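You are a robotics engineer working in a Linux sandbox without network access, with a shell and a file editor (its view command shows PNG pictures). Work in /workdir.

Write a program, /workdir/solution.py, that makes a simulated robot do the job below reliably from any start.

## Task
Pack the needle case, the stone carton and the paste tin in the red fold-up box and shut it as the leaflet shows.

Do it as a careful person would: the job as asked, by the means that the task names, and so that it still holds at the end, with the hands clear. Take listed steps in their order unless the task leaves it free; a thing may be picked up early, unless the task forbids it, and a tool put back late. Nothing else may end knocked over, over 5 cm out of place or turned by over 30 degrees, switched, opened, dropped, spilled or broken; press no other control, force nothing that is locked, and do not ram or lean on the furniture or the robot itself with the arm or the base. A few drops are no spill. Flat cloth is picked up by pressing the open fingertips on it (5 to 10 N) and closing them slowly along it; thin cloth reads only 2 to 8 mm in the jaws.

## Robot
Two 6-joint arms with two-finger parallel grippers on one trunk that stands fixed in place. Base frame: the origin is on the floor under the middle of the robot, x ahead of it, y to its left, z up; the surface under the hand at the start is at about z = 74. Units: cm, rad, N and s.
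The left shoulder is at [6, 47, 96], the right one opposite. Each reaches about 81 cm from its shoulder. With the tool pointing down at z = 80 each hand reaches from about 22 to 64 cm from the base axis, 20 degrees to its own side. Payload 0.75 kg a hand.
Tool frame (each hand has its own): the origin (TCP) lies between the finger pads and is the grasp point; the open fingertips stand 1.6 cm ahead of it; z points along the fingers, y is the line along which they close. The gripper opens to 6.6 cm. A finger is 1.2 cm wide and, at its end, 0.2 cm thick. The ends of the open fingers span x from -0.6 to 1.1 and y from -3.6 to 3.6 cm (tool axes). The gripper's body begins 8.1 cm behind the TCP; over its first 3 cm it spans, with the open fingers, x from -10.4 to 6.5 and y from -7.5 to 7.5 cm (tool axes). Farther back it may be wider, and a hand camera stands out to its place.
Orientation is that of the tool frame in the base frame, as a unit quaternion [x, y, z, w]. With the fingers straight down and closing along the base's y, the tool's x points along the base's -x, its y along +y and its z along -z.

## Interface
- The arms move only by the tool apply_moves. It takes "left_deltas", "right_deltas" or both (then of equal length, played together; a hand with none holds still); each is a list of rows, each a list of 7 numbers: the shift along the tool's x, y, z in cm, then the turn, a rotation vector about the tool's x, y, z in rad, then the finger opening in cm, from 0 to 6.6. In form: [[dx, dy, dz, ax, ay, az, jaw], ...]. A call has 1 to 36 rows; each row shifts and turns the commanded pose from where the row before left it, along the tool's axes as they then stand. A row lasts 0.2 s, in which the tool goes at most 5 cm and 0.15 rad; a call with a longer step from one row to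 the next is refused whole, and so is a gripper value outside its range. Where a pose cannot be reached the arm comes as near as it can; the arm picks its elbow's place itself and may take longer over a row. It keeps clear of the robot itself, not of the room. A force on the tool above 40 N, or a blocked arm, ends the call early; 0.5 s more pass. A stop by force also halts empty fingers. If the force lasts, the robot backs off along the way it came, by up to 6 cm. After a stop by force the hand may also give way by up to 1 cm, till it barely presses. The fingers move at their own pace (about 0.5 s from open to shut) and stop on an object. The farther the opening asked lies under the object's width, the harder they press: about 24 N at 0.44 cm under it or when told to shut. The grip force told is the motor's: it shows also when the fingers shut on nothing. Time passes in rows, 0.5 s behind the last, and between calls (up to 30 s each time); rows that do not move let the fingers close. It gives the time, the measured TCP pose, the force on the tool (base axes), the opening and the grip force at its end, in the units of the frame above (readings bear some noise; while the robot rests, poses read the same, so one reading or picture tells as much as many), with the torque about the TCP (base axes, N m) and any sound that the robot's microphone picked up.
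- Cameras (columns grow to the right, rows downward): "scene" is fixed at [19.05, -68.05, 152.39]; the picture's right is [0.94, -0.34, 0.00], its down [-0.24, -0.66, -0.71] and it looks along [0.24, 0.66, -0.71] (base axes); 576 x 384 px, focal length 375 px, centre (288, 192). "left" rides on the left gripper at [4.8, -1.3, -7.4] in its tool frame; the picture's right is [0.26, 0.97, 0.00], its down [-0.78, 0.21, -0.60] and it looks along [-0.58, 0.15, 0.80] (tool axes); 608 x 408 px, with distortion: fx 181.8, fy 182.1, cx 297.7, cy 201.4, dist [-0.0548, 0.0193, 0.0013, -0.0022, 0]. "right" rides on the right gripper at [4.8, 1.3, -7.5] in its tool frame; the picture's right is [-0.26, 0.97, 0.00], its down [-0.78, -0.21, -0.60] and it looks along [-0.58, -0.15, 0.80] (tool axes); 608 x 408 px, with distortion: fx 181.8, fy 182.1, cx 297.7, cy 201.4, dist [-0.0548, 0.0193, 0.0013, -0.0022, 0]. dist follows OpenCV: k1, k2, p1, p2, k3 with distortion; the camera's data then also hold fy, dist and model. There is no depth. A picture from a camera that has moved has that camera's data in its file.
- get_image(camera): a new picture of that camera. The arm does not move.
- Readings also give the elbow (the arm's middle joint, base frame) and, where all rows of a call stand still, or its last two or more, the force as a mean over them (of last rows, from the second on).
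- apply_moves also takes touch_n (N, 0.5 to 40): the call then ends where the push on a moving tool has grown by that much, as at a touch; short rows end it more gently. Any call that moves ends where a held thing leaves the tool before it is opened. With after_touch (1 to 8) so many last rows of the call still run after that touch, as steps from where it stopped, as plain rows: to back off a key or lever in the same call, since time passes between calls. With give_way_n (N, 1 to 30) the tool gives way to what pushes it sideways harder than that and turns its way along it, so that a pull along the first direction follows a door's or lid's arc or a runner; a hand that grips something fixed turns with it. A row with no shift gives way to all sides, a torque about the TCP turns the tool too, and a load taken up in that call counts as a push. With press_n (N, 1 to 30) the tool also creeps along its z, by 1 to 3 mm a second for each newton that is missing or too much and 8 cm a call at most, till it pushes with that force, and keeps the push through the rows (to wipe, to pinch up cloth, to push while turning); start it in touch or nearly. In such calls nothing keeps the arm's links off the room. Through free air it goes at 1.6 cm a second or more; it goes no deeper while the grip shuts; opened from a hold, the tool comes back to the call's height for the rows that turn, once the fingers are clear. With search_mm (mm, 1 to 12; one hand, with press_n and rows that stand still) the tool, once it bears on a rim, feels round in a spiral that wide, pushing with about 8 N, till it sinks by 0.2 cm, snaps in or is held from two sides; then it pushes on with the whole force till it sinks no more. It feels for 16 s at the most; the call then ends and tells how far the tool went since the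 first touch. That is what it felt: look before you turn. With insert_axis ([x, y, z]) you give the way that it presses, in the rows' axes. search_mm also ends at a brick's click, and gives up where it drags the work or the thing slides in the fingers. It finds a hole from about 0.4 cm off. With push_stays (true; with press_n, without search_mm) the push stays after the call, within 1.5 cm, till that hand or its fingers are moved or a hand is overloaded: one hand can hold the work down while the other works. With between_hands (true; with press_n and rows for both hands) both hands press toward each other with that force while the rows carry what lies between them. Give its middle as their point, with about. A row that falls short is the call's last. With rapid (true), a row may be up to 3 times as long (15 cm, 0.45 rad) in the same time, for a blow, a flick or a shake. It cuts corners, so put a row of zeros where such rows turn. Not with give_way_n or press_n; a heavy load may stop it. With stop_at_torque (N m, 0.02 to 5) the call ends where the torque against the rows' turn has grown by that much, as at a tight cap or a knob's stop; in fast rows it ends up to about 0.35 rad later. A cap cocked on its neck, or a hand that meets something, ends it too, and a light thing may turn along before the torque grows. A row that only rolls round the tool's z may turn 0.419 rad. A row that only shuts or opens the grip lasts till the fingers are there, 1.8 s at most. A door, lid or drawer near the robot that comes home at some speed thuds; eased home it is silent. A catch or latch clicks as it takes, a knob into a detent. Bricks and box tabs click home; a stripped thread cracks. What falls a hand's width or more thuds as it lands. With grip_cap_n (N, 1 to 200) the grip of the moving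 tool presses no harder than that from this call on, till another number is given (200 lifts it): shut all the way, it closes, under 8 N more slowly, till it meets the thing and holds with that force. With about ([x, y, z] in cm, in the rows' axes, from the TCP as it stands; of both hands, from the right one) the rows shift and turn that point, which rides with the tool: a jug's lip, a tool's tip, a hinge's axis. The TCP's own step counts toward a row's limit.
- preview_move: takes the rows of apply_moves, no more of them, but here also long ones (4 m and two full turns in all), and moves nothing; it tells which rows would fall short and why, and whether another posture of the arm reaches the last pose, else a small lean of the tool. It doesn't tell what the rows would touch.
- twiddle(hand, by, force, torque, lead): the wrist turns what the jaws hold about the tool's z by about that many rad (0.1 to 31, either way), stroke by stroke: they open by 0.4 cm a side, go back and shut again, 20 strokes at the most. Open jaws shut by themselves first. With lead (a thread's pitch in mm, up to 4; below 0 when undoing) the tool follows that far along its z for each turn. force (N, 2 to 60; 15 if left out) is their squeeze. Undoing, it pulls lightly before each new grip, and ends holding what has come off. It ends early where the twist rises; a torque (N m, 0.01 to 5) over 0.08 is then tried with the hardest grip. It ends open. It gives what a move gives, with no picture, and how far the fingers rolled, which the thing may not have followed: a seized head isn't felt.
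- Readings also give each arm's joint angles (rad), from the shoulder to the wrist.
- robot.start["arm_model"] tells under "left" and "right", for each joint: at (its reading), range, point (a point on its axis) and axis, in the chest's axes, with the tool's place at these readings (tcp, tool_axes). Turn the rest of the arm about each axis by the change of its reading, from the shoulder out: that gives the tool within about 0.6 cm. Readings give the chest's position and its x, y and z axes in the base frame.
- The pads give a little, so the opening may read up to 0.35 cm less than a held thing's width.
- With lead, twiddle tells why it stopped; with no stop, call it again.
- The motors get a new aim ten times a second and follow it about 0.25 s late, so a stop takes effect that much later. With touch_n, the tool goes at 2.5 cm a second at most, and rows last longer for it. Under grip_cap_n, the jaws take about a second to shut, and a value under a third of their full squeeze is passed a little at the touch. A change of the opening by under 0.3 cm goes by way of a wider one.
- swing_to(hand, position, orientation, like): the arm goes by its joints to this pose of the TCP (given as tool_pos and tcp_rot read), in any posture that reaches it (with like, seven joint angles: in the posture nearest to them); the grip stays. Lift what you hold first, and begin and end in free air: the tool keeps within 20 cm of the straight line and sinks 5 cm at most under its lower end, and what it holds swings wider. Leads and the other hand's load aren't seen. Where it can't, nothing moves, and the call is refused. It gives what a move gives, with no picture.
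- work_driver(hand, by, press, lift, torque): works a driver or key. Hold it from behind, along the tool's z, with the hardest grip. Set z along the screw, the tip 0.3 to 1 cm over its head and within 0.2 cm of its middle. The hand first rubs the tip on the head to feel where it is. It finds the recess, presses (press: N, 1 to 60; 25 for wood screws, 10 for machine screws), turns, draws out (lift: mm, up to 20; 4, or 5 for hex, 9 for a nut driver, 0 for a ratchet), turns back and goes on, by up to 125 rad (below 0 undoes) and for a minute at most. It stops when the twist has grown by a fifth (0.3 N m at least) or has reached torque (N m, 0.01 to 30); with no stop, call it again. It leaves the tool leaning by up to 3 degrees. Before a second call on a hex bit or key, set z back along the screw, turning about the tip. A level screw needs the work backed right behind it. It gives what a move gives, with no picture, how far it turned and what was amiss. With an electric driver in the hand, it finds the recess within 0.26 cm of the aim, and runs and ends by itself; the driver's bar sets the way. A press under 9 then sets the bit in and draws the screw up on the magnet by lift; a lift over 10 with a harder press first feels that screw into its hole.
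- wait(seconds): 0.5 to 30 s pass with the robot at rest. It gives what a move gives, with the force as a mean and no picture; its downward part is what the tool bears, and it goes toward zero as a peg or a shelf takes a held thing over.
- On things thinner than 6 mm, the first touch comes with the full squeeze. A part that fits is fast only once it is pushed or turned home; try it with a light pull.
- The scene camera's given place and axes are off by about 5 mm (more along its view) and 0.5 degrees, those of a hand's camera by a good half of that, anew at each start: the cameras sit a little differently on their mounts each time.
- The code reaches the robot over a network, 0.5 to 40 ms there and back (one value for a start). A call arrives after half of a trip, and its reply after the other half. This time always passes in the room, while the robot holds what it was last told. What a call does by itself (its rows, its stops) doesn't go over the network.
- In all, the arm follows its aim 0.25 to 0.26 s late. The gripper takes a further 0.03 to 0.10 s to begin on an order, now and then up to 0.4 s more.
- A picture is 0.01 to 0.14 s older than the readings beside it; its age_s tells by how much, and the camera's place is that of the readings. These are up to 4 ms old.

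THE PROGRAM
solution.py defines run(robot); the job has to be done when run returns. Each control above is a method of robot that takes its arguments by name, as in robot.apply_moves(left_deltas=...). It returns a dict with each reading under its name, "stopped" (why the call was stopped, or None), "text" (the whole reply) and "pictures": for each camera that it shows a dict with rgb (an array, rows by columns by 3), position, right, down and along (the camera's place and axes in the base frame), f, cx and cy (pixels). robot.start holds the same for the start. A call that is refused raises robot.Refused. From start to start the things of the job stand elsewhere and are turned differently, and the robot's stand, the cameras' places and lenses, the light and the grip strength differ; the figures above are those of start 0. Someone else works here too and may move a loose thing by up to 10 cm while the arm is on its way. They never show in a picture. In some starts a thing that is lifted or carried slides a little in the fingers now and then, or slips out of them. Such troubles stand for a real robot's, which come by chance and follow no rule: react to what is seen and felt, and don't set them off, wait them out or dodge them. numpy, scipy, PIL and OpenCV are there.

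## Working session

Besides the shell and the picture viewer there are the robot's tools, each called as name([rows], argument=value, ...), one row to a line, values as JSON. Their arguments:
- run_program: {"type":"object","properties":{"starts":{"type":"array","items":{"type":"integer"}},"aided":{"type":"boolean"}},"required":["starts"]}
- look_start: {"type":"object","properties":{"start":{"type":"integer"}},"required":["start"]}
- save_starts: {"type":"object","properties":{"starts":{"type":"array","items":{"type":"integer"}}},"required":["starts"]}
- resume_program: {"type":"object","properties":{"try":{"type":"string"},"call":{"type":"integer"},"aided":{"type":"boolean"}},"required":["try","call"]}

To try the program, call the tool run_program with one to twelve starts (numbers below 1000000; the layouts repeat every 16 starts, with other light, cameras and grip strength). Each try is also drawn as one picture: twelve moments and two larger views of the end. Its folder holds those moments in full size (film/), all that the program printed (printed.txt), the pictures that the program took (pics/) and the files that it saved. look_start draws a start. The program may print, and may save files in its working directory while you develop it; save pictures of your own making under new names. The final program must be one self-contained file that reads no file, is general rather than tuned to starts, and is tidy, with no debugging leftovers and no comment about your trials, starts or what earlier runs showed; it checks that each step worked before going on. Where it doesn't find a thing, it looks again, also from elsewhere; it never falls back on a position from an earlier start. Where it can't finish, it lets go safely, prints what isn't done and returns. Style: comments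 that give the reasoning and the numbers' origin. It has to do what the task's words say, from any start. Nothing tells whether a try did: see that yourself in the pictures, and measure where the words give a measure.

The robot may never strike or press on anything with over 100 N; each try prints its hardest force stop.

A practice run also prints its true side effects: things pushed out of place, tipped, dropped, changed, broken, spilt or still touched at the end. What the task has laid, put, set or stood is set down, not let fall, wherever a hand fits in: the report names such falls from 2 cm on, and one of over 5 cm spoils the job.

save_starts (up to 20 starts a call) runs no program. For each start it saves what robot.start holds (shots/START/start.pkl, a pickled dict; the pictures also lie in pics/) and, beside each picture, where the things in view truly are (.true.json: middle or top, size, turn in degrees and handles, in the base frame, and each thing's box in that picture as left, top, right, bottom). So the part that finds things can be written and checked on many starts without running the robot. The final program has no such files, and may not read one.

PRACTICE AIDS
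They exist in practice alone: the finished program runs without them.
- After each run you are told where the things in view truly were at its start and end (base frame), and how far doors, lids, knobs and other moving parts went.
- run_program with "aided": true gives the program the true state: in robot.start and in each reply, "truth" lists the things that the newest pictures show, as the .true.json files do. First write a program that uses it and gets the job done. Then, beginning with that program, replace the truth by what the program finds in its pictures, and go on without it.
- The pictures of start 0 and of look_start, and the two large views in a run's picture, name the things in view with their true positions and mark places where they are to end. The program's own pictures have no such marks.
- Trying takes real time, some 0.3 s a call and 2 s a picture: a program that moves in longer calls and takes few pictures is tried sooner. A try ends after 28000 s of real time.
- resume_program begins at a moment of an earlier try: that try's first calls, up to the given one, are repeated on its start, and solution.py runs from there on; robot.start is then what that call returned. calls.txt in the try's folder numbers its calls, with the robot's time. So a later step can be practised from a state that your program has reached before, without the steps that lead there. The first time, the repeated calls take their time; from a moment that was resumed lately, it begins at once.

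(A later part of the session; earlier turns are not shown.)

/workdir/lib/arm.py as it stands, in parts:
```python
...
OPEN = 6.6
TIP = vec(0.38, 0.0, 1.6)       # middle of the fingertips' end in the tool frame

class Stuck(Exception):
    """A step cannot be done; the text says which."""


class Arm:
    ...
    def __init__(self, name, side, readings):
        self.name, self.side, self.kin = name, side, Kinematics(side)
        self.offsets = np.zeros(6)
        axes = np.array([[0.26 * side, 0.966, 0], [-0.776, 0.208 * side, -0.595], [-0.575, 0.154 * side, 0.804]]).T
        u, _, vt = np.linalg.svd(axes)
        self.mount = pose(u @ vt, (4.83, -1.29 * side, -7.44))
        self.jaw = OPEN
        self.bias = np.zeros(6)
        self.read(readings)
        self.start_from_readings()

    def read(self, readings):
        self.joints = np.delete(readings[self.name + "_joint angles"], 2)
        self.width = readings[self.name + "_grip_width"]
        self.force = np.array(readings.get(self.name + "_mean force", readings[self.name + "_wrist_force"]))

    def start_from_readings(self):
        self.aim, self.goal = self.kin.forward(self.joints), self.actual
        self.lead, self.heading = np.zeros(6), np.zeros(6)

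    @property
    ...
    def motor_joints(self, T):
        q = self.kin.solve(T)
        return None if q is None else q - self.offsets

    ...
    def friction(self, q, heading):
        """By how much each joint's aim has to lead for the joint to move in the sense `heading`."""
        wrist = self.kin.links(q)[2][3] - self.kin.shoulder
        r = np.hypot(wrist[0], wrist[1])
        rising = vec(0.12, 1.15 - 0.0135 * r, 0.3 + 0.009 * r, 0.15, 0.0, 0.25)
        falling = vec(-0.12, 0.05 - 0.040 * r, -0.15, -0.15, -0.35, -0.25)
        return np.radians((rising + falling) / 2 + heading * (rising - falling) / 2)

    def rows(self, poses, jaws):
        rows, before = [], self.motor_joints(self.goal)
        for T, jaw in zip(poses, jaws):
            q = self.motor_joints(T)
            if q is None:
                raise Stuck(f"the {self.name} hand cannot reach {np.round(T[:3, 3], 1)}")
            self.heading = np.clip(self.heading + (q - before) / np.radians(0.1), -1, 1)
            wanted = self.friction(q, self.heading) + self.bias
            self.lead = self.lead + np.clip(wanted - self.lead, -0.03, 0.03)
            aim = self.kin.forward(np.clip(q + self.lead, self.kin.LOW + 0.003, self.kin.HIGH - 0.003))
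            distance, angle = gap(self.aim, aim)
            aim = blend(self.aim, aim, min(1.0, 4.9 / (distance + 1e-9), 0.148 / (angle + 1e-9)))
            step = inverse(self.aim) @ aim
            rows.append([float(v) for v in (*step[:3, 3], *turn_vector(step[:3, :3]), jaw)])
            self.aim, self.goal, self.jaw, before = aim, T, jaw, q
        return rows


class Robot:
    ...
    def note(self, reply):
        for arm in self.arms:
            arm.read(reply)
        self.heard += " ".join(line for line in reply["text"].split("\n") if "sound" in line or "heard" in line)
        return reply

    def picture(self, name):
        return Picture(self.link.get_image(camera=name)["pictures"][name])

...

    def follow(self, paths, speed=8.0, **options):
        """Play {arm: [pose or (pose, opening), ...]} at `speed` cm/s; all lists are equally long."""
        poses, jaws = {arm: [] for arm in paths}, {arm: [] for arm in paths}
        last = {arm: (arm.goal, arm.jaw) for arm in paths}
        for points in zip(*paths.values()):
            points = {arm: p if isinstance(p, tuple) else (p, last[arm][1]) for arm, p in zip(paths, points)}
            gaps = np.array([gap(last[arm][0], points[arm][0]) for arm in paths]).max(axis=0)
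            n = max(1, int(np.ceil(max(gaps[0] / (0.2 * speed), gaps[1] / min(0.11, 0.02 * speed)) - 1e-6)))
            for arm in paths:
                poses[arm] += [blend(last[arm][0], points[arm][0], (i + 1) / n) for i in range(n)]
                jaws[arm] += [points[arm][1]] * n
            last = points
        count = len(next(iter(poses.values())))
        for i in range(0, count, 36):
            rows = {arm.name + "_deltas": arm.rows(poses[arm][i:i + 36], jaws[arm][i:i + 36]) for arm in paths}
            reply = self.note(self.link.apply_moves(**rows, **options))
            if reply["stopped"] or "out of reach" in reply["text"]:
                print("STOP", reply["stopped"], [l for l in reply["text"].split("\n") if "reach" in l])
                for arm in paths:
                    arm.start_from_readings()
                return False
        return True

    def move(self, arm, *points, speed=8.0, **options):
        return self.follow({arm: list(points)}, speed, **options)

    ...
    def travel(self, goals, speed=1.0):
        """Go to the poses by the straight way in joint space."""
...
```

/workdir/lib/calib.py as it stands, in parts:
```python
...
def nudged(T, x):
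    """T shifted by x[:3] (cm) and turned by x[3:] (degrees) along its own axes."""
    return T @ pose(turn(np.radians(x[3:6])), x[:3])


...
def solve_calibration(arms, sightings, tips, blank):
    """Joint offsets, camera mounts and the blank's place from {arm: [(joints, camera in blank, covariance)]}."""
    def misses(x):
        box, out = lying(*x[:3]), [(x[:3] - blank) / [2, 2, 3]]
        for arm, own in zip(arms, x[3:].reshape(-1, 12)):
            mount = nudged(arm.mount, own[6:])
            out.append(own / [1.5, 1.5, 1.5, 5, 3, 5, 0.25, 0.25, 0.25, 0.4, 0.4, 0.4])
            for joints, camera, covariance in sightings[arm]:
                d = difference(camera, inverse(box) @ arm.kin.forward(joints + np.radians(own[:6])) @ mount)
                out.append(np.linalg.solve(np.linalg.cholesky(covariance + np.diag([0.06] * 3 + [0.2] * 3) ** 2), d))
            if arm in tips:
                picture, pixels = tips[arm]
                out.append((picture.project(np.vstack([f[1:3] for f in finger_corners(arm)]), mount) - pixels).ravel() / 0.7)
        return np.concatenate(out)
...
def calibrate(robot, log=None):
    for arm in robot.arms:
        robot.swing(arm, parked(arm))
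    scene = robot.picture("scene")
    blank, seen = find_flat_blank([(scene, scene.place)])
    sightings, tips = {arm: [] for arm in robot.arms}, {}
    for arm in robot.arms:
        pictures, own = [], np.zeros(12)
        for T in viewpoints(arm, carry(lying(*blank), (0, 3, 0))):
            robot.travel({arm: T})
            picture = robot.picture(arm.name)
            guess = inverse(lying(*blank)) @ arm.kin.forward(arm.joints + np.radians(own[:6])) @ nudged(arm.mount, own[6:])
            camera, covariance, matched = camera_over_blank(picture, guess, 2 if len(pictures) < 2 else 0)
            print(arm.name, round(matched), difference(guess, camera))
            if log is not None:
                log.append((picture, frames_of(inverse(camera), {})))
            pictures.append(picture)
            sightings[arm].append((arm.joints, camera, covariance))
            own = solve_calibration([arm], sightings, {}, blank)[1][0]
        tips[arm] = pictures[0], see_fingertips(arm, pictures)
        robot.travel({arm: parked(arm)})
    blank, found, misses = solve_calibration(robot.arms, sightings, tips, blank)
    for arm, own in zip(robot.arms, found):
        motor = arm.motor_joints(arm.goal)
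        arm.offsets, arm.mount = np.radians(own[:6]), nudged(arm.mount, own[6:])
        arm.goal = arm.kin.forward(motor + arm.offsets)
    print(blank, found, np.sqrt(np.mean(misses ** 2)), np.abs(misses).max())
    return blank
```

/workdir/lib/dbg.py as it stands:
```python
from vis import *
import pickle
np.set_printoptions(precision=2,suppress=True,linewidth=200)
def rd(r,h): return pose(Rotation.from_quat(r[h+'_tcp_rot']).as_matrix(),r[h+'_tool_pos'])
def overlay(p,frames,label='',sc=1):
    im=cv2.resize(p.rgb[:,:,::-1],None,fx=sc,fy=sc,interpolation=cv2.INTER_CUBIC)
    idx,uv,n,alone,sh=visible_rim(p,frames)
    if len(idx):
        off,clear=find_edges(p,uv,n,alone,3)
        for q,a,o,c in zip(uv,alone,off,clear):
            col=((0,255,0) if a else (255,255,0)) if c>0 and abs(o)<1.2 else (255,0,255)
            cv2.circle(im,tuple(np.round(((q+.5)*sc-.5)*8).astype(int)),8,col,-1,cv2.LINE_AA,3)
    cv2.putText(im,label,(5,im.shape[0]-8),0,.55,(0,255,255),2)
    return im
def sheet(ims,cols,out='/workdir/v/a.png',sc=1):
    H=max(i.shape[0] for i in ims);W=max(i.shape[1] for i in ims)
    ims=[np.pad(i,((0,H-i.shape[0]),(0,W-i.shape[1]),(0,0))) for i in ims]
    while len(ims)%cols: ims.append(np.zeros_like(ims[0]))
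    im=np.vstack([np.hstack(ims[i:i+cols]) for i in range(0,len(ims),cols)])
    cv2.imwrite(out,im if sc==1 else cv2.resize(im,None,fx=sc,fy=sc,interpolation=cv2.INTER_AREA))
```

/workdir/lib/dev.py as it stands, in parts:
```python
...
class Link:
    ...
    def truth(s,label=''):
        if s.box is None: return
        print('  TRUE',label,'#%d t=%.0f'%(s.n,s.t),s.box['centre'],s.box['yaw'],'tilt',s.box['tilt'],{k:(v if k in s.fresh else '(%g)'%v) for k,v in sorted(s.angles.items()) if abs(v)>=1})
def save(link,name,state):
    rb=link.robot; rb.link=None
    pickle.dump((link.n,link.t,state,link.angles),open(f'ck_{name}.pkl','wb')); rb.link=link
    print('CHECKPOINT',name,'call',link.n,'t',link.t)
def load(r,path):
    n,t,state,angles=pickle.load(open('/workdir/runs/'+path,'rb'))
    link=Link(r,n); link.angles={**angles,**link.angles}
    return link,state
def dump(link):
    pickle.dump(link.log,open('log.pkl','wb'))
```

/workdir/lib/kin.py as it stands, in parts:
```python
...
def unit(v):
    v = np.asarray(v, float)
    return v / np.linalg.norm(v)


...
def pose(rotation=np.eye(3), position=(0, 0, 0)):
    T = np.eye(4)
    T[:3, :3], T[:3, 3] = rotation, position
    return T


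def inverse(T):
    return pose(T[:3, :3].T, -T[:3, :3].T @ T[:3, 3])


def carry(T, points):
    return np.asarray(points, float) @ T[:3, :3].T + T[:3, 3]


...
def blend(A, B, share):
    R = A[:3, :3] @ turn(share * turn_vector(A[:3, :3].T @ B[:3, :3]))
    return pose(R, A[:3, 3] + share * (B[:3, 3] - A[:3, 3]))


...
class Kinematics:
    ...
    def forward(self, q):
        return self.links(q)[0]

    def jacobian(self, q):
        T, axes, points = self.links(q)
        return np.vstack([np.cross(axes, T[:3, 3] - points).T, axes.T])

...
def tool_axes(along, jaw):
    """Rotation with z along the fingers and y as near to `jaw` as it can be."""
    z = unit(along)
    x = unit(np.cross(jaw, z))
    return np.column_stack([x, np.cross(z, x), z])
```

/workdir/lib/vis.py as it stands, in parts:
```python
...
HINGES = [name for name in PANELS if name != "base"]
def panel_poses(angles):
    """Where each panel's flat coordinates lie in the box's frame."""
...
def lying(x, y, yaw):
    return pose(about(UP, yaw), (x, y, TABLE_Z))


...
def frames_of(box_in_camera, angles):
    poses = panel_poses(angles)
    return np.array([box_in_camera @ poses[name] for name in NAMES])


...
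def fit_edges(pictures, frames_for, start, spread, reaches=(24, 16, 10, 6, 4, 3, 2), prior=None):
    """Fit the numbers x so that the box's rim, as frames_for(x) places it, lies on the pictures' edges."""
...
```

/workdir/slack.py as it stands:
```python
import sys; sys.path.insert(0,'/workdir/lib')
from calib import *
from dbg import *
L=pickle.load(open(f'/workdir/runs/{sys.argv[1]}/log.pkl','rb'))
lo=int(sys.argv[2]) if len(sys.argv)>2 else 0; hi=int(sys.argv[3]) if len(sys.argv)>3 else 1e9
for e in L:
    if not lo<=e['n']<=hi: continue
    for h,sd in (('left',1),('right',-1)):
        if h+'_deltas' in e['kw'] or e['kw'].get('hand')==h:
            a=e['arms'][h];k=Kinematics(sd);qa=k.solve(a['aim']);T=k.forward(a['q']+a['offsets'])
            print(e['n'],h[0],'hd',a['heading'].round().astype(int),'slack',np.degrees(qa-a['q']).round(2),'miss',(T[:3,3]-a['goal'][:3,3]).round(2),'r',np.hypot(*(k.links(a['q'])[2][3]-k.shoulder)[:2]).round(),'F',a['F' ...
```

View /workdir/runs/004_start15/cal.png

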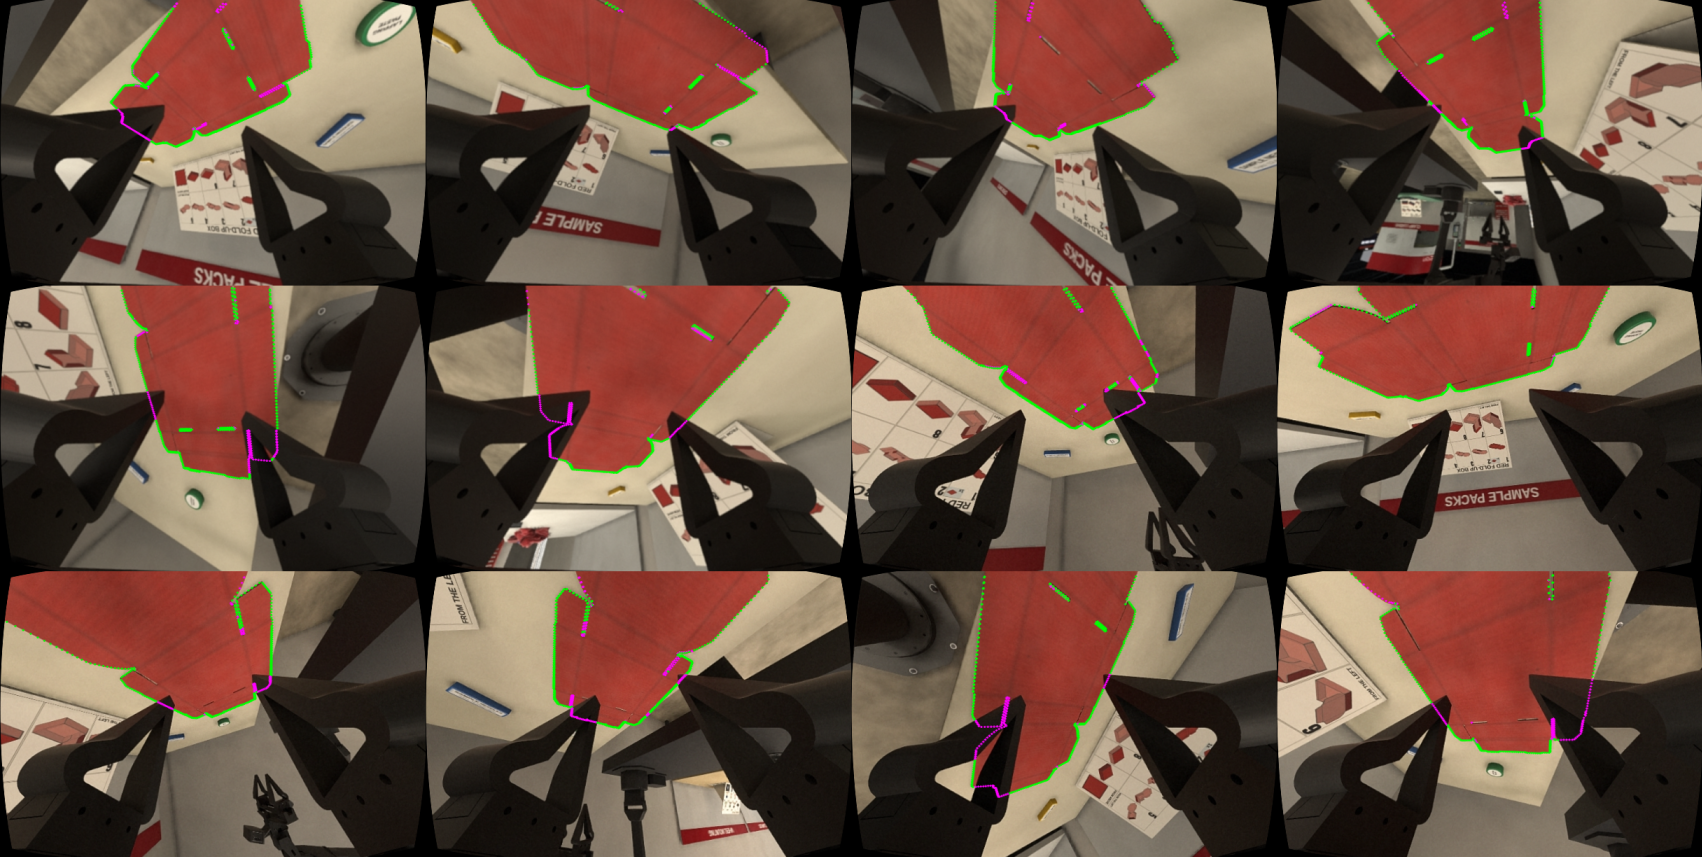

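```bash
cd /workdir; python3 - <<'E'
s=open('lib/arm.py').read()
s=s.replace("rising = vec(0.12, 1.15 - 0.0135 * r, 0.3 + 0.009 * r, 0.15, 0.0, 0.25)","rising = vec(0.22, 0.0, 0.15, 0.3, 0.5, 0.35)")
s=s.replace("falling = vec(-0.12, 0.05 - 0.040 * r, -0.15, -0.15, -0.35, -0.25)","falling = vec(-0.3, -0.4 - 0.047 * r, -0.4 - 0.012 * r, -0.25, -0.2, -0.4)")
s+='''

def with_tip(R, point, finger=0, jaw=0.0):
    """Tool pose with the end of a finger's pad (+1, -1; 0 for the middle between them) at `point`."""
    return pose(R, np.asarray(point, float) - R @ (TIP + vec(0, finger * jaw / 2, 0)))
'''
open('lib/arm.py','w').write(s)
E
cat >> lib/dev.py <<'E'
def tip(arm,B,finger=0):
    from arm import TIP
    return carry(inverse(B)@arm.actual,TIP+vec(0,finger*arm.width/2,0))
def snap(robot,label,*cams):
    link=robot.link; fresh=set()
    for c in cams:
        p=link.get_image(camera=c)['pictures'][c]; fresh|=link.fresh
        im=p['rgb'][:,:,::-1].copy()
        if c!='scene': im=im[::-1,::-1].copy()
        cv2.putText(im,label,(5,20),0,.6,(0,255,0),2); SNAPS.append(im)
    link.fresh=fresh; link.truth(label)
SNAPS=[]
def finish(link,cols=4,sc=.75):
    if SNAPS: sheet(SNAPS,cols,'/workdir/v/a.png',sc)
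    dump(link)
E
cat > solution.py <<'E'
import sys; sys.path.insert(0,'/workdir/lib')
from calib import *
import dev
def run(r):
    link,(robot,blank)=dev.load(r,'004_start15/ck_cal.pkl'); robot.link=link; link.robot=robot
    L,R=robot.arms; B=lying(*blank); X,Y=B[:3,0],B[:3,1]
    def at(*p): return carry(B,p)
    out=unit((at(0,8,0)-R.kin.shoulder)*[1,1,0])
    H=tool_axes(-UP+out*.55,np.cross(UP,out))
    Q=tool_axes(-UP-X*.2,-X)
    robot.travel({R:with_tip(H,at(0,9,5)),L:with_tip(Q,at(14.8,-4,4),-1,OPEN)})
    for z in (1.3,.8,.3,-.2,-.7,-1.2):
        robot.move(R,with_tip(H,at(0,9,z)),with_tip(H,at(0,9,z)),with_tip(H,at(0,9,z)));print('R',z,dev.tip(R,B),R.force)
    for z in (1,.5,0,-.3):
        T=with_tip(Q,at(14.8,-4,z),-1,OPEN);robot.move(L,T,T,T);print('L',z,dev.tip(L,B,-1),L.force)
    dev.snap(robot,'down','left','right')
    for rad,a in ((4.8,-3),(4.5,-3),(4.5,5),(4.5,15),(4.5,30),(4.4,50),(4.2,75),(4,100)):
        p=vec(9.14+rad*np.cos(np.radians(a)),-4,rad*np.sin(np.radians(a)))
        T=with_tip(Q,at(*p),-1,OPEN);robot.move(L,T,T,T,speed=3);print('L',p,dev.tip(L,B,-1),L.force,R.force)
        dev.snap(robot,str(a),'left')
    robot.move(L,with_tip(Q,at(14,-4,8),-1,OPEN))
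    dev.snap(robot,'free','left')
    link.wait(seconds=20)
    dev.snap(robot,'20s','scene')
    dev.finish(link)
E
```

```text
(no output)
```

resume_program(try="004_start15", call=30, aided=true)

```text
start 15: the program ran to its end; ended at 118 s after 33 calls; force stops 0; side effects: sampler is still touched; sampler back is still touched; picture: runs/005_start15/film.png
truly, at the start (base frame, cm): needle case middle [65.9, 39.5, 74.9], turned 152.0 degrees; red fold-up box inside top [38.4, 12.2, 74.3], turned -170.0 degrees; stone carton middle [59.2, -35.2, 75.0], turned -102.0 degrees; paste tin middle [40.3, 40.8, 75.0], turned -91.0 degrees; red fold-up box middle [38.4, 12.4, 74.1], turned -170.0 degrees; red fold-up box wall top middle [36.0, 26.0, 74.1], turned to -0.0 degrees (shut 90.0, open 0.0); red fold-up box inner wall middle [35.5, 28.7, 74.1], turned to 0.0 degrees (shut 90.0, open 0.0); red fold-up box front wall middle [36.5, 23.3, 74.1], turned to -0.0 degrees (shut 90.0, open 0.0); red fold-up box right back ear middle [28.9, -0.4, 74.1], turned to 0.0 degrees (shut 90.0, open 0.0); red fold-up box left front ear middle [47.8, 25.5, 74.1], turned to -0.0 degrees (shut 90.0, open 0.0); red fold-up box right lid wing middle [31.8, -11.0, 74.1], turned to 0.0 degrees (shut 90.0, open 0.0); red fold-up box back wall middle [40.3, 1.5, 74.1], turned to -0.0 degrees (shut 90.0, open 0.0); red fold-up box right side middle [27.0, 10.4, 74.1], turned to 0.0 degrees (shut 90.0, open 0.0); red fold-up box lid middle [42.1, -8.9, 74.1], turned to 0.0 degrees (shut 90.0, open 0.0); red fold-up box right front ear middle [25.1, 21.5, 74.1], turned to -0.0 degrees (shut 90.0, open 0.0); red fold-up box left side middle [49.8,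 14.4, 74.1], turned to 0.0 degrees (shut 90.0, open 0.0)
truly, at the end (base frame, cm): needle case middle [65.9, 39.5, 74.9], turned 152.0 degrees; red fold-up box inside top [39.0, 13.2, 74.3], turned -170.0 degrees; stone carton middle [59.2, -35.2, 75.0], turned -102.0 degrees; paste tin middle [40.3, 40.8, 75.0], turned -91.0 degrees; red fold-up box middle [39.0, 13.4, 74.1], turned -170.0 degrees; red fold-up box back wall middle [40.9, 2.5, 74.1], turned to 0.0 degrees (shut 90.0, open 0.0); red fold-up box right side middle [27.6, 11.4, 74.2], turned to 0.1 degrees (shut 90.0, open 0.0); red fold-up box right back ear middle [29.5, 0.6, 74.2], turned to 0.1 degrees (shut 90.0, open 0.0); red fold-up box left back ear middle [52.2, 4.5, 74.2], turned to 0.1 degrees (shut 90.0, open 0.0); red fold-up box lid middle [42.7, -7.9, 74.1], turned to -0.0 degrees (shut 90.0, open 0.0); red fold-up box right front ear middle [25.7, 22.5, 74.2], turned to -0.0 degrees (shut 90.0, open 0.0); red fold-up box left side middle [50.4, 15.4, 74.2], turned to 0.1 degrees (shut 90.0, open 0.0); red fold-up box right lid wing middle [32.3, -10.0, 74.2], turned to 0.0 degrees (shut 90.0, open 0.0); red fold-up box left lid wing middle [53.1, -6.4, 74.2], turned to 0.0 degrees (shut 90.0, open 0.0); red fold-up box front wall middle [37.1, 24.3, 74.2], turned to 0.0 degrees (shut 90.0, open 0.0); red fold-up box wall top middle [36.6, 27.0, 74.2], turned to 0.0 degrees (shut 90.0, open 0.0)
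truly, parts that move: red fold-up box wall top turns from 90 (shut) to 0 (open) degrees: -0 at the start, -0 to -0 on the way, 0 at the end; red fold-up box inner wall turns from 90 (shut) to 0 (open) degrees: 0 at the start, 0 to 0 on the way, 0 at the end; red fold-up box front wall turns from 90 (shut) to 0 (open) degrees: -0 at the start, -0 to -0 on the way, 0 at the end; red fold-up box right back ear turns from 90 (shut) to 0 (open) degrees: 0 at the start, 0 to 0.1 on the way, 0.1 at the end; red fold-up box left front ear turns from 90 (shut) to 0 (open) degrees: -0 at the start, -0 to -0 on the way, -0 at the end; red fold-up box right lid wing turns from 90 (shut) to 0 (open) degrees: 0 at the start, 0 to 0 on the way, 0 at the end; red fold-up box back wall turns from 90 (shut) to 0 (open) degrees: -0 at the start, -0 to -0 on the way, 0 at the end; red fold-up box right side turns from 90 (shut) to 0 (open) degrees: 0 at the start, 0 to 0.1 on the way, 0.1 at the end
R 1.3 [0.32 9.03 0.83] [-4.17 -5.37  2.78]
R 0.8 [0.16 8.85 0.61] [-4.02 -6.22  3.44]
R 0.3 [0.08 8.71 0.53] [-5.35 -7.14  6.13]
R -0.2 [-0.06  8.51  0.62] [-5.71 -7.78  9.7 ]
R -0.7 [-0.23  8.33  0.51] [-6.92 -9.56 13.4 ]
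R -1.2 [-0.41  8.09  0.57] [ -7.11 -10.22  16.47]
L 1 [14.92 -4.1   1.15] [ 0.75 -1.19  3.99]
   [39 t=81.9] ["left hand out of reach, approached as far as the arm can: row 1 (row 1: the arm would meet the robot's body; short by 0.4 cm and 0.0 rad)"]
STOP None ["left hand out of reach, approached as far as the arm can: row 1 (row 1: the arm would meet the robot's body; short by 0.4 cm and 0.0 rad)"]
L 0.5 [14.89 -4.1   1.15] [ 1.8 -1.   6.1]
L 0 [14.46 -3.77  0.09] [-1.69  5.26  6.95]
L -0.3 [14.45 -3.75 -0.2 ] [-1.2   4.43  4.95]
  TRUE down #43 t=84 [38.9, 13.3, 74.1] -170.0 tilt 0 {}
L [13.93 -4.   -0.25] [14.08 -3.81 -0.27] [-4.57  5.1   1.51] [-4.81 -6.34 14.87]
  TRUE -3 #45 t=86 [38.9, 13.3, 74.1] -170.0 tilt 0 {}
L [13.63 -4.   -0.24] [14.06 -3.81 -0.25] [-9.02  4.93  3.81] [-4.03 -5.83 14.58]
  TRUE -3 #47 t=87 [38.9, 13.3, 74.1] -170.0 tilt 0 {}
L [13.62 -4.    0.39] [13.57 -3.81  0.56] [-0.73 -0.5  -4.74] [-4.68 -5.94 15.39]
  TRUE 5 #49 t=88 [38.9, 13.3, 74.1] -170.0 tilt 0 {}
L [13.49 -4.    1.16] [13.4  -3.71  1.23] [ 0.22 -1.02 -5.38] [-4.31 -5.3  15.14]
  TRUE 15 #51 t=90 [38.9, 13.3, 74.1] -170.0 tilt 0 {}
L [13.04 -4.    2.25] [13.04 -3.95  2.2 ] [-0.57  0.47 -5.19] [-4.   -5.18 14.99]
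  TRUE 30 #53 t=91 [38.9, 13.3, 74.1] -170.0 tilt 0 {}
L [11.97 -4.    3.37] [11.91 -3.92  3.45] [-0.55  0.56 -5.17] [-3.94 -5.11 14.8 ]
  TRUE 50 #55 t=92 [38.9, 13.3, 74.1] -170.0 tilt 0 {}
L [10.23 -4.    4.06] [10.22 -3.93  4.12] [-0.54  0.34 -4.73] [-3.73 -4.94 14.95]
  TRUE 75 #57 t=94 [38.9, 13.3, 74.1] -170.0 tilt 0 {}
L [ 8.45 -4.    3.94] [ 8.38 -4.15  3.85] [-4.25  4.95  1.54] [-3.73 -4.58 14.76]
  TRUE 100 #59 t=96 [38.9, 13.3, 74.1] -170.0 tilt 0 {}
  TRUE free #61 t=97 [38.9, 13.3, 74.1] -170.0 tilt 0 {}
  TRUE 20s #63 t=118 [39.0, 13.4, 74.1] -170.0 tilt 0 {}
```

View /workdir/v/a.png

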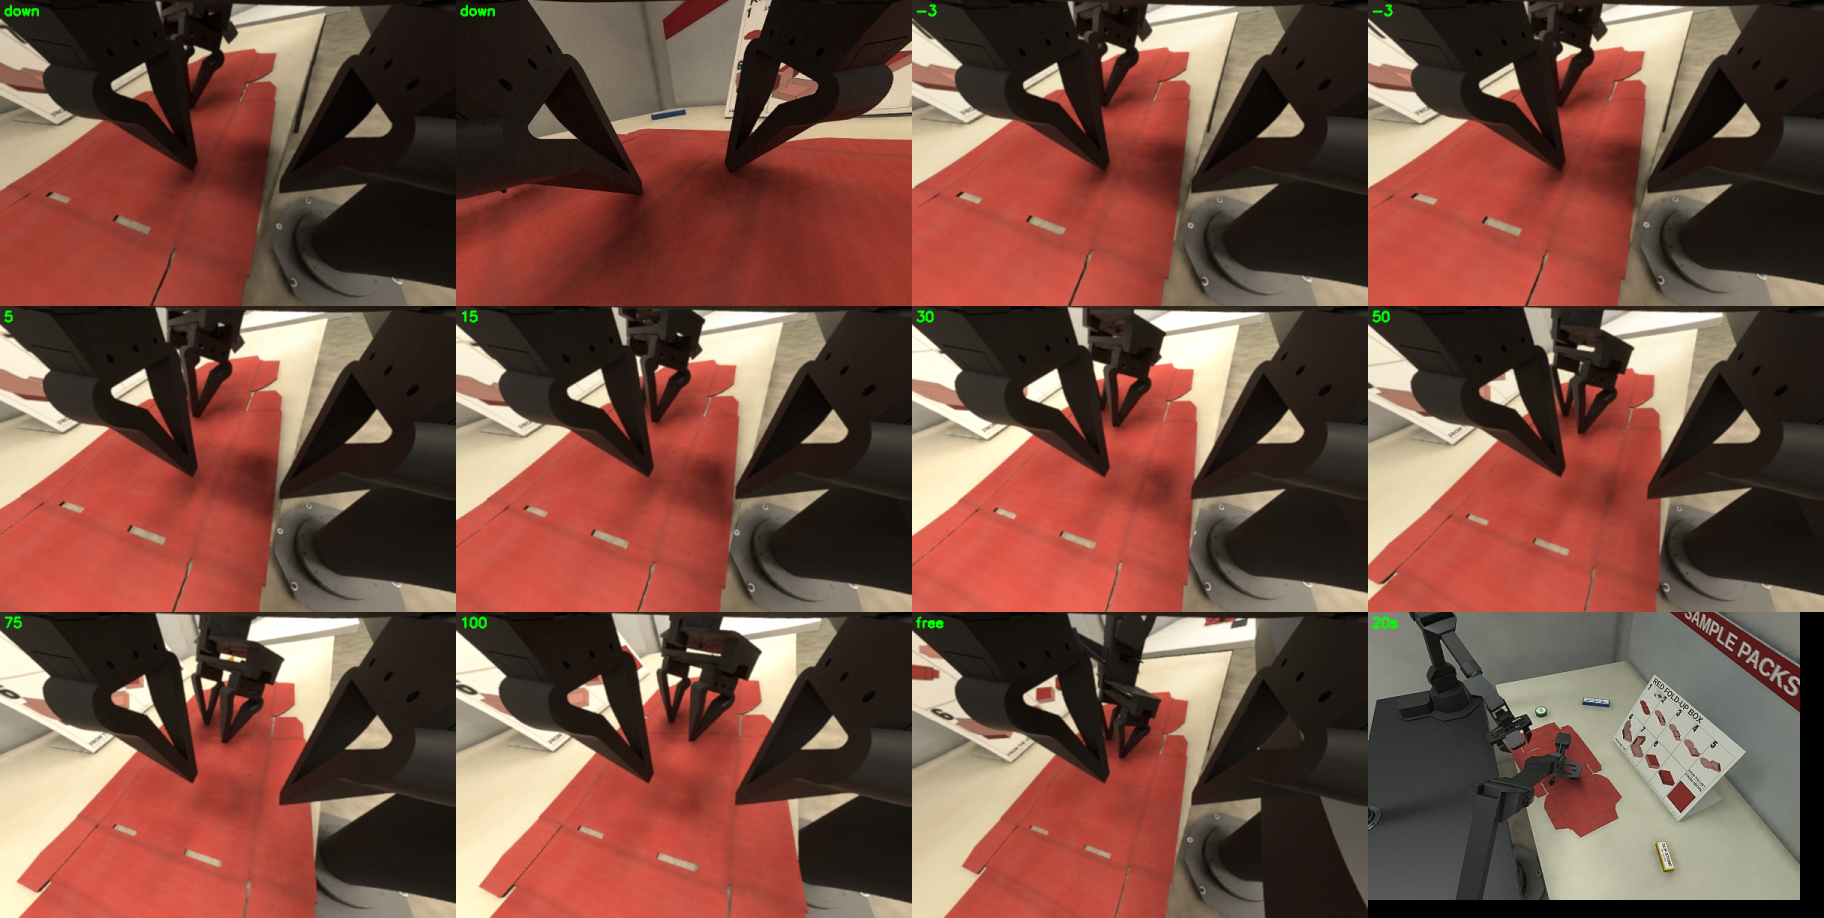

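```bash
cd /workdir; python3 slack.py 005_start15 31 48; python3 - <<'E'
import sys; sys.path.insert(0,'/workdir/lib')
from dbg import *
L=pickle.load(open('runs/005_start15/log.pkl','rb'))
k=Kinematics(-1)
for e in L[:8]:
    a=e['arms']['right'];J=k.jacobian(a['q'])
    print(e['n'],np.degrees(a['q']),'tau/10N down',J[:3].T@vec(0,0,-10)/100, [l for l in e['text'].split('\n') if 'right_moment' in l])
E
```

```text
31 l hd [ 1  1  1 -1 -1  1] slack [ 0.3  -0.1  -0.59 -0.15 -0.48  0.2 ] miss [-0.2   0.63 -0.35] r 37.0 F [-2.6, 5.2, 2.2]
31 r hd [ 1  1 -1  1 -1  1] slack [ 0.1  -0.14 -0.94  0.46 -0.75 -0.12] miss [-0.18 -0.08 -0.2 ] r 50.0 F [-5.9, -6.5, 1.6]
32 r hd [ 1  1  0  1 -1  0] slack [ 0.1  -0.44 -0.53 -0.17 -0.69  0.18] miss [-0.29 -0.07 -0.46] r 50.0 F [-4.17, -5.37, 2.78]
33 r hd [ 1  1 -1  1 -1  0] slack [-0.01 -0.36 -0.54  0.48 -0.7  -0.43] miss [-0.18  0.13 -0.18] r 51.0 F [-4.02, -6.22, 3.44]
34 r hd [ 1  1 -1  1 -1 -1] slack [-0.01  0.02 -0.51  0.27 -0.71 -0.29] miss [-0.12  0.27  0.23] r 51.0 F [-5.35, -7.14, 6.13]
35 r hd [ 1  1 -1  1 -1 -1] slack [-0.01  0.58 -0.55  0.   -0.54 -0.1 ] miss [-0.02  0.48  0.82] r 51.0 F [-5.71, -7.78, 9.7]
36 r hd [ 1  1 -1  1 -1 -1] slack [-0.01  0.8  -0.26  0.02 -0.65 -0.17] miss [0.11 0.67 1.2 ] r 51.0 F [-6.92, -9.56, 13.4]
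37 r hd [ 1  1 -1  1 -1 -1] slack [-0.01  1.2  -0.05 -0.25 -0.63  0.1 ] miss [0.24 0.92 1.76] r 51.0 F [-7.11, -10.22, 16.47]
38 l hd [ 1  1  1 -1 -1  1] slack [ 0.08  0.29  0.03 -0.35 -0.59  0.26] miss [-0.13  0.07  0.15] r 38.0 F [0.75, -1.19, 3.99]
39 l hd [ 1  1  1 -1 -1  1] slack [ 0.08  1.04  0.04 -0.55 -1.31  0.66] miss [-0.11  0.08  0.65] r 38.0 F [1.8, -1.0, 6.1]
40 l hd [-1  1 -1 -1 -1  1] slack [ 0.07  0.01 -0.61 -0.07  0.15  0.38] miss [ 0.36 -0.14  0.1 ] r 38.0 F [-1.69, 5.26, 6.95]
41 l hd [-1  1 -1 -1 -1  1] slack [ 0.07 -0.05 -0.45 -0.16 -0.05  0.51] miss [ 0.37 -0.17  0.11] r 38.0 F [-1.2, 4.43, 4.95]
44 l hd [-1  1 -1  1  0 -1] slack [-0.37 -0.1  -0.68 -0.33  0.46  0.02] miss [-0.11 -0.2  -0.03] r 38.0 F [-4.57, 5.1, 1.51]
46 l hd [-1  1 -1  1  1 -1] slack [-0.79 -0.13 -0.63 -0.37  0.29  0.03] miss [-0.37 -0.27 -0.04] r 38.0 F [-9.02, 4.93, 3.81]
48 l hd [-1 -1 -1  1  1 -1] slack [-0.29 -2.22 -0.29 -0.02 -0.1  -0.08] miss [ 0.08 -0.17  0.16] r 38.0 F [-0.73, -0.5, -4.74]
31 [53.69 42.91 78.5   7.28 30.42  1.6 ] tau/10N down [ 0.    5.99  3.51 -0.11  0.93 -0.  ] ['right_moment: [-0.15, 0.1, -0.01]']
32 [53.69 47.38 78.5   8.02 26.13  0.69] tau/10N down [ 0.    5.98  3.37 -0.1   0.92 -0.  ] ['right_moment: [-0.16, 0.08, 0.03]']
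33 [53.8  47.9  78.09  7.39 25.61  1.2 ] tau/10N down [ 0.    6.01  3.38 -0.09  0.94  0.  ] ['right_moment: [-0.19, 0.13, 0.02]']
34 [53.8  48.13 77.98  7.62 25.1   0.97] tau/10N down [ 0.    6.02  3.39 -0.09  0.95 -0.  ] ['right_moment: [-0.13, 0.23, 0.1]']
35 [53.8  48.19 77.92  7.91 24.41  0.69] tau/10N down [ 0.    6.05  3.41 -0.09  0.97  0.  ] ['right_moment: [-0.03, 0.34, 0.14]']
36 [53.8  48.59 77.52  7.91 24.01  0.69] tau/10N down [ 0.    6.07  3.42 -0.09  0.98 -0.  ] ['right_moment: [-0.03, 0.36, 0.16]']
37 [53.8  48.82 77.18  8.19 23.49  0.4 ] tau/10N down [ 0.    6.1   3.45 -0.09  1.    0.  ] ['right_moment: [-0.11, 0.32, 0.14]']
38 [53.69 48.87 77.18  8.31 23.49  0.4 ] tau/10N down [ 0.    6.09  3.44 -0.09  1.    0.  ] ['right_moment: [-0.06, 0.32, 0.19]']
```

```bash
cd /workdir; python3 - <<'E'
s=open('lib/arm.py').read()
s=s.replace("""        self.bias = np.zeros(6)
""","""        self.bias, self.push = np.zeros(6), np.zeros(3)
""")
s=s.replace("""    def rows(self, poses, jaws):
        rows, before = [], self.motor_joints(self.goal)
        for T, jaw in zip(poses, jaws):
""","""    def rows(self, points):
        rows, before = [], self.motor_joints(self.goal)
        for T, jaw, push in points:
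""")
s=s.replace("""            wanted = self.friction(q, self.heading) + self.bias
""","""            J = self.kin.jacobian(q)[:3].T / 100
            self.heading = np.clip(self.heading + (J @ (push - self.push)) / STIFFNESS / np.radians(0.1), -1, 1)
            wanted = self.friction(q, self.heading) + self.bias + J @ push / STIFFNESS
""")
s=s.replace("self.aim, self.goal, self.jaw, before = aim, T, jaw, q","self.aim, self.goal, self.jaw, self.push, before = aim, T, jaw, push, q")
s=s.replace("class Stuck","STIFFNESS = vec(250, 250, 200, 70, 45, 20)       # N m per rad of each joint\n\n\nclass Stuck")
a=s.index("    def follow(");b=s.index("            reply = self.note(self.link.apply_moves")
s=s[:a]+'''    def follow(self, paths, speed=8.0, **options):
        """Play {arm: [pose or (pose, opening) or (pose, opening, push), ...]} at `speed` cm/s."""
        fine = {arm: [] for arm in paths}
        last = {arm: (arm.goal, arm.jaw, arm.push) for arm in paths}
        for points in zip(*paths.values()):
            points = [p if isinstance(p, tuple) else (p,) for p in points]
            points = {arm: p + last[arm][len(p):] for arm, p in zip(paths, points)}
            n = 1
            for arm in paths:
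                distance, angle = gap(last[arm][0], points[arm][0])
                n = max(n, distance / (0.2 * speed), angle / min(0.11, 0.02 * speed),
                        np.linalg.norm(points[arm][2] - last[arm][2]) / 4.0)
            n = int(np.ceil(n - 1e-6))
            for arm in paths:
                (A, _, f), (B, jaw, g) = last[arm], points[arm]
                fine[arm] += [(blend(A, B, s), jaw, f + s * (g - f)) for s in np.arange(1, n + 1) / n]
            last = points
        for i in range(0, len(next(iter(fine.values()))), 36):
            rows = {arm.name + "_deltas": arm.rows(fine[arm][i:i + 36]) for arm in paths}
'''+s[b:]
s=s.replace("self.lead, self.heading = np.zeros(6), np.zeros(6)\n","""self.heading, self.push = np.zeros(6), np.zeros(3)
        self.lead = self.friction(self.joints, self.heading)
        self.aim = self.kin.forward(self.joints + self.lead)
""",1).replace("self.aim, self.goal = self.kin.forward(self.joints), self.actual","self.goal = self.actual")
open('lib/arm.py','w').write(s)
s=open('lib/calib.py').read()
s=s.replace("pictures, own = [], np.zeros(12)","pictures, own, seen_at = [], np.zeros(12), blank")
s=s.replace("guess = inverse(lying(*blank)) @ arm","guess = inverse(lying(*seen_at)) @ arm")
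s=s.replace("            own = solve_calibration([arm], sightings, {}, blank)[1][0]","            seen_at, (own,), _ = solve_calibration([arm], sightings, {}, blank)")
s=s.replace("    sightings, tips = {arm","    blank = fit_edges([scene], lambda x: [frames_of(inverse(scene.place) @ lying(*x), {})], blank, [2, 2, 4], (8, 5, 3))[0]\n    sightings, tips = {arm")
s=s.replace("[(x[:3] - blank) / [2, 2, 3]]","[(x[:3] - blank) / [1, 1, 0.7]]")
s=s.replace("""    print(blank, found""","""    guess = inverse(lying(*blank)) @ scene.place
    robot.scene_place = lying(*blank) @ nudged(guess, fit_edges(
        [scene], lambda x: [frames_of(inverse(nudged(guess, x)), {})], np.zeros(6), [0.7, 0.7, 1.2, 0.6, 0.6, 0.6], (8, 5, 3, 2))[0])
    print(blank, found""")
s+='''

class Box:
    """What is known of the box: its place (x, y, yaw) and the angle of each crease."""

    def __init__(self, place):
        self.place, self.angles = np.array(place, float), dict.fromkeys(HINGES, 0.0)

    @property
    def frame(self):
        return lying(*self.place)

    def at(self, *point):
        return carry(self.frame, point)

    def way(self, *direction):
        return self.frame[:3, :3] @ np.array(direction, float)

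    def on(self, panel, *point):
        return carry(self.frame @ panel_poses(self.angles)[panel], point)


def look(robot, box, cameras, loose={}, slide=1.0, log=None):
    """Fit the box's place and the creases in `loose` ({name: spread in degrees}) to new pictures."""
    pictures = [robot.picture(getattr(c, "name", c)) for c in cameras]
    places = [robot.scene_place if c == "scene" else c.camera for c in cameras]
    names = list(loose)

    def frames_for(x):
        panels = frames_of(lying(*x[:3]), {**box.angles, **dict(zip(names, x[3:]))})
        return [inverse(nudged(place, own)) @ panels for place, own in zip(places, x[3 + len(names):].reshape(-1, 6))]
    start = np.r_[box.place, [box.angles[n] for n in names], np.zeros(6 * len(places))]
    spread = np.r_[slide, slide, 3 * slide, list(loose.values()), ([0.05] * 3 + [0.3] * 3) * len(places)]
    x, covariance, matched = fit_edges(pictures, frames_for, start, spread)
    box.place = x[:3]
    box.angles.update(zip(names, x[3:]))
    if log is not None:
        log += zip(pictures, frames_for(x))
    return matched
'''
open('lib/calib.py','w').write(s)
E
cat > solution.py <<'E'
import sys; sys.path.insert(0,'/workdir/lib')
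from calib import *
import dev
def run(r):
    link=dev.Link(r); robot=link.robot=Robot(link)
    box=Box(calibrate(robot)); link.truth()
    robot.move(robot.left,robot.left.goal)
    dev.save(link,'cal',(robot,box))
    L,R=robot.arms; B=box.frame; X,Y=B[:3,0],B[:3,1]; at=box.at
    out=unit((at(0,8,0)-R.kin.shoulder)*[1,1,0])
    H=tool_axes(-UP+out*.55,np.cross(UP,out))
    Q=tool_axes(-UP-X*.2,-X)
    robot.travel({R:with_tip(H,at(0,9,5)),L:with_tip(Q,at(14.8,-4,4),-1,OPEN)})
    T=with_tip(H,at(0,9,.6));robot.move(R,T,T,T,speed=4);print('R',dev.tip(R,B),R.force)
    for f in (4,8,12):
        robot.move(R,(T,OPEN,-UP*f),T,T);print('R',f,dev.tip(R,B),R.force)
    print(box.place,look(robot,box,[L]),box.place);link.truth()
    B=box.frame
    for z in (1,.5,0,-.3):
        T=with_tip(Q,at(14.8,-4,z),-1,OPEN);robot.move(L,T,T,T,speed=4);print('L',z,dev.tip(L,B,-1),L.force)
    dev.snap(robot,'down','left')
    for rad,a in ((4.8,-3),(4.5,-3),(4.5,5),(4.5,15),(4.5,30),(4.4,50),(4.2,75),(4,100)):
        p=vec(9.14+rad*np.cos(np.radians(a)),-4,rad*np.sin(np.radians(a)))
        T=with_tip(Q,at(*p),-1,OPEN);robot.move(L,T,T,T,speed=3);print('L',p,dev.tip(L,B,-1),L.force,R.force)
        dev.snap(robot,str(a),'left')
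    robot.move(L,with_tip(Q,at(14,-4,8),-1,OPEN))
    dev.snap(robot,'free','left')
    link.wait(seconds=20)
    dev.snap(robot,'20s','scene')
    dev.finish(link)
E
```

```text
(no output)
```

run_program(starts=[9], aided=true)

```text
start 9: the program ran to its end; ended at 119 s after 61 calls; force stops 0; side effects: sampler is still touched; sampler back is still touched; picture: runs/006_start9/film.png
truly, at the start (base frame, cm): needle case middle [55.4, 38.8, 74.9], turned 116.0 degrees; red fold-up box inside top [44.0, 9.5, 74.3], turned -180.0 degrees; stone carton middle [51.8, -41.3, 75.0], turned 166.0 degrees; paste tin middle [37.2, 41.7, 75.0], turned -68.0 degrees; red fold-up box middle [44.0, 9.6, 74.1], turned -180.0 degrees; red fold-up box inner wall middle [44.0, 26.1, 74.1], turned to 0.0 degrees (shut 90.0, open 0.0); red fold-up box wall top middle [44.0, 23.5, 74.1], turned to -0.0 degrees (shut 90.0, open 0.0); red fold-up box right back ear middle [32.5, -1.4, 74.1], turned to 0.0 degrees (shut 90.0, open 0.0); red fold-up box right lid wing middle [33.5, -12.3, 74.1], turned to 0.0 degrees (shut 90.0, open 0.0); red fold-up box front wall middle [44.0, 20.7, 74.1], turned to -0.0 degrees (shut 90.0, open 0.0); red fold-up box right front ear middle [32.4, 20.9, 74.1], turned to -0.0 degrees (shut 90.0, open 0.0); red fold-up box left front ear middle [55.5, 20.9, 74.1], turned to -0.0 degrees (shut 90.0, open 0.0); red fold-up box right side middle [32.4, 9.6, 74.1], turned to 0.0 degrees (shut 90.0, open 0.0); red fold-up box lid middle [44.0, -12.0, 74.1], turned to 0.0 degrees (shut 90.0, open 0.0); red fold-up box back wall middle [44.0, -1.4, 74.1], turned to -0.0 degrees (shut 90.0, open 0.0); red fold-up box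 lid flap middle [44.1, -22.1, 74.1], turned to 0.0 degrees (shut 90.0, open 0.0)
truly, at the end (base frame, cm): needle case middle [55.4, 38.8, 74.9], turned 116.0 degrees; red fold-up box inside top [43.9, 9.3, 74.3], turned 180.0 degrees; stone carton middle [51.8, -41.3, 75.0], turned 166.0 degrees; paste tin middle [37.2, 41.7, 75.0], turned -68.0 degrees; red fold-up box middle [43.9, 9.5, 74.1], turned 180.0 degrees; red fold-up box back wall middle [43.8, -1.6, 74.1], turned to 0.0 degrees (shut 90.0, open 0.0); red fold-up box right side middle [32.3, 9.5, 74.2], turned to 1.1 degrees (shut 90.0, open 0.0); red fold-up box right back ear middle [32.3, -1.5, 74.2], turned to 0.1 degrees (shut 90.0, open 0.0); red fold-up box left back ear middle [55.4, -1.6, 74.2], turned to 0.1 degrees (shut 90.0, open 0.0); red fold-up box right front ear middle [32.4, 20.8, 74.2], turned to -0.0 degrees (shut 90.0, open 0.0); red fold-up box lid middle [43.8, -12.2, 74.2], turned to 0.0 degrees (shut 90.0, open 0.0); red fold-up box left side middle [55.4, 9.4, 74.2], turned to 0.1 degrees (shut 90.0, open 0.0); red fold-up box right lid wing middle [33.2, -12.4, 74.2], turned to 0.0 degrees (shut 90.0, open 0.0); red fold-up box front wall middle [43.9, 20.5, 74.2], turned to -0.0 degrees (shut 90.0, open 0.0); red fold-up box left lid wing middle [54.3, -12.5, 74.2], turned to 0.0 degrees (shut 90.0, open 0.0); red fold-up box wall top middle [43.9, 23.3, 74.2], turned to -0.0 degrees (shut 90.0, open 0.0)
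truly, parts that move: red fold-up box inner wall turns from 90 (shut) to 0 (open) degrees: 0 at the start, 0 to 0 on the way, -0 at the end; red fold-up box wall top turns from 90 (shut) to 0 (open) degrees: -0 at the start, -0 to -0 on the way, -0 at the end; red fold-up box right back ear turns from 90 (shut) to 0 (open) degrees: 0 at the start, 0 to 0.1 on the way, 0.1 at the end; red fold-up box right lid wing turns from 90 (shut) to 0 (open) degrees: 0 at the start, 0 to 0 on the way, 0 at the end; red fold-up box front wall turns from 90 (shut) to 0 (open) degrees: -0 at the start, -0 to -0 on the way, -0 at the end; red fold-up box right front ear turns from 90 (shut) to 0 (open) degrees: -0 at the start, -0 to -0 on the way, -0 at the end; red fold-up box left front ear turns from 90 (shut) to 0 (open) degrees: -0 at the start, -0 to -0 on the way, -0 at the end; red fold-up box right side turns from 90 (shut) to 0 (open) degrees: 0 at the start, 0 to 1.1 on the way, 1.1 at the end
4  0.03  0.1  -0.15  0.08 -0.07]
left 252 [-0.46 -0.07 -0.14 -0.04  0.88  0.43]
left 187 [-0.07  0.   -0.04 -0.37 -0.12  0.06]
right 264 [ 0.98  0.42  0.49 -1.52  1.48  1.44]
right 239 [ 0.04 -0.03  0.01 -0.32 -0.54 -0.13]
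right 166 [ 0.17 -0.06 -0.07  0.06 -0.47 -0.02]
right 247 [ 0.19  0.17  0.08  0.09 -0.42 -0.03]
right 220 [-0.18 -0.06  0.06 -0.22  0.47  0.12]
right 134 [ 0.1   0.17  0.03  0.19 -0.14  0.11]
[ 44.16  10.11 180.53] [[-0.22 -0.02 -0.17 -0.68  0.82  2.11 -0.05 -0.07 -0.6  -0.27  0.09 -0.09]
 [-0.1  -0.08 -0.05  1.62 -1.61 -0.06 -0.03  0.1   0.11 -0.17  0.02 -0.07]] 0.4991434561933187 2.382482313064181
  TRUE  #29 t=69 [44.0, 9.6, 74.1] -180.0 tilt 0 {}
CHECKPOINT cal call 30 t 70.3
R [0.14 8.99 0.68] [-4.54 -5.91  4.22]
R 4 [0.15 8.96 0.72] [3.23 3.74 9.61]
R 8 [0.22 9.04 0.63] [ 6.56  7.55 15.13]
R 12 [0.19 9.14 0.62] [ 9.52 10.94 17.71]
[ 44.16  10.11 180.53] 243.33369539010263 [ 44.2   10.25 180.56]
  TRUE  #36 t=80 [44.0, 9.6, 74.1] 180.0 tilt 0 {}
L 1 [14.76 -4.45  0.83] [ 0.1  -1.08  3.19]
L 0.5 [14.78 -4.46  0.23] [-0.63  0.62  2.84]
L 0 [14.75 -4.45  0.07] [-2.82  2.43 13.69]
L -0.3 [14.78 -4.53  0.03] [-5.85  6.67 20.79]
  TRUE down #41 t=85 [43.9, 9.6, 74.1] 180.0 tilt 0 {}
L [13.93 -4.   -0.25] [14.58 -4.27  0.06] [-17.13  16.1   20.31] [ 7.82  8.4  18.67]
  TRUE -3 #43 t=86 [43.9, 9.5, 74.1] 180.0 tilt 0 {}
L [13.63 -4.   -0.24] [14.27 -4.16  0.05] [-17.16  13.9   19.04] [ 7.6   8.11 18.5 ]
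  TRUE -3 #45 t=87 [43.9, 9.5, 74.1] 180.0 tilt 0 {}
L [13.62 -4.    0.39] [13.97 -4.09  0.08] [-4.26 -1.11 -5.33] [ 5.78  5.84 19.36]
  TRUE 5 #47 t=89 [43.9, 9.5, 74.1] 180.0 tilt 0 {}
L [13.49 -4.    1.16] [13.32 -4.13  1.17] [ 0.22 -0.84 -4.86] [ 4.65  5.86 20.11]
  TRUE 15 #49 t=90 [43.9, 9.5, 74.1] 180.0 tilt 0 {'side+': 1.1}
L [13.04 -4.    2.25] [13.04 -4.27  2.25] [-0.43 -0.01 -4.84] [ 5.16  5.68 19.14]
  TRUE 30 #51 t=92 [43.9, 9.5, 74.1] 180.0 tilt 0 {'side+': 1.1}
L [11.97 -4.    3.37] [11.9  -4.1   3.37] [-0.43  0.   -5.05] [ 4.94  5.82 18.98]
  TRUE 50 #53 t=93 [43.9, 9.5, 74.1] 180.0 tilt 0 {'side+': 1.1}
L [10.23 -4.    4.06] [10.06 -4.14  4.01] [-4.79  5.18  1.54] [ 4.94  5.69 19.39]
  TRUE 75 #55 t=95 [43.9, 9.5, 74.1] 180.0 tilt 0 {'side+': 1.1}
L [ 8.45 -4.    3.94] [ 8.4  -4.29  3.79] [-4.64  4.63  1.32] [ 4.65  5.22 19.16]
  TRUE 100 #57 t=96 [43.9, 9.5, 74.1] 180.0 tilt 0 {'side+': 1.1}
  TRUE free #59 t=98 [43.9, 9.5, 74.1] 180.0 tilt 0 {'side+': 1.1}
  TRUE 20s #61 t=119 [43.9, 9.5, 74.1] 180.0 tilt 0 {'side+': 1.1}
```

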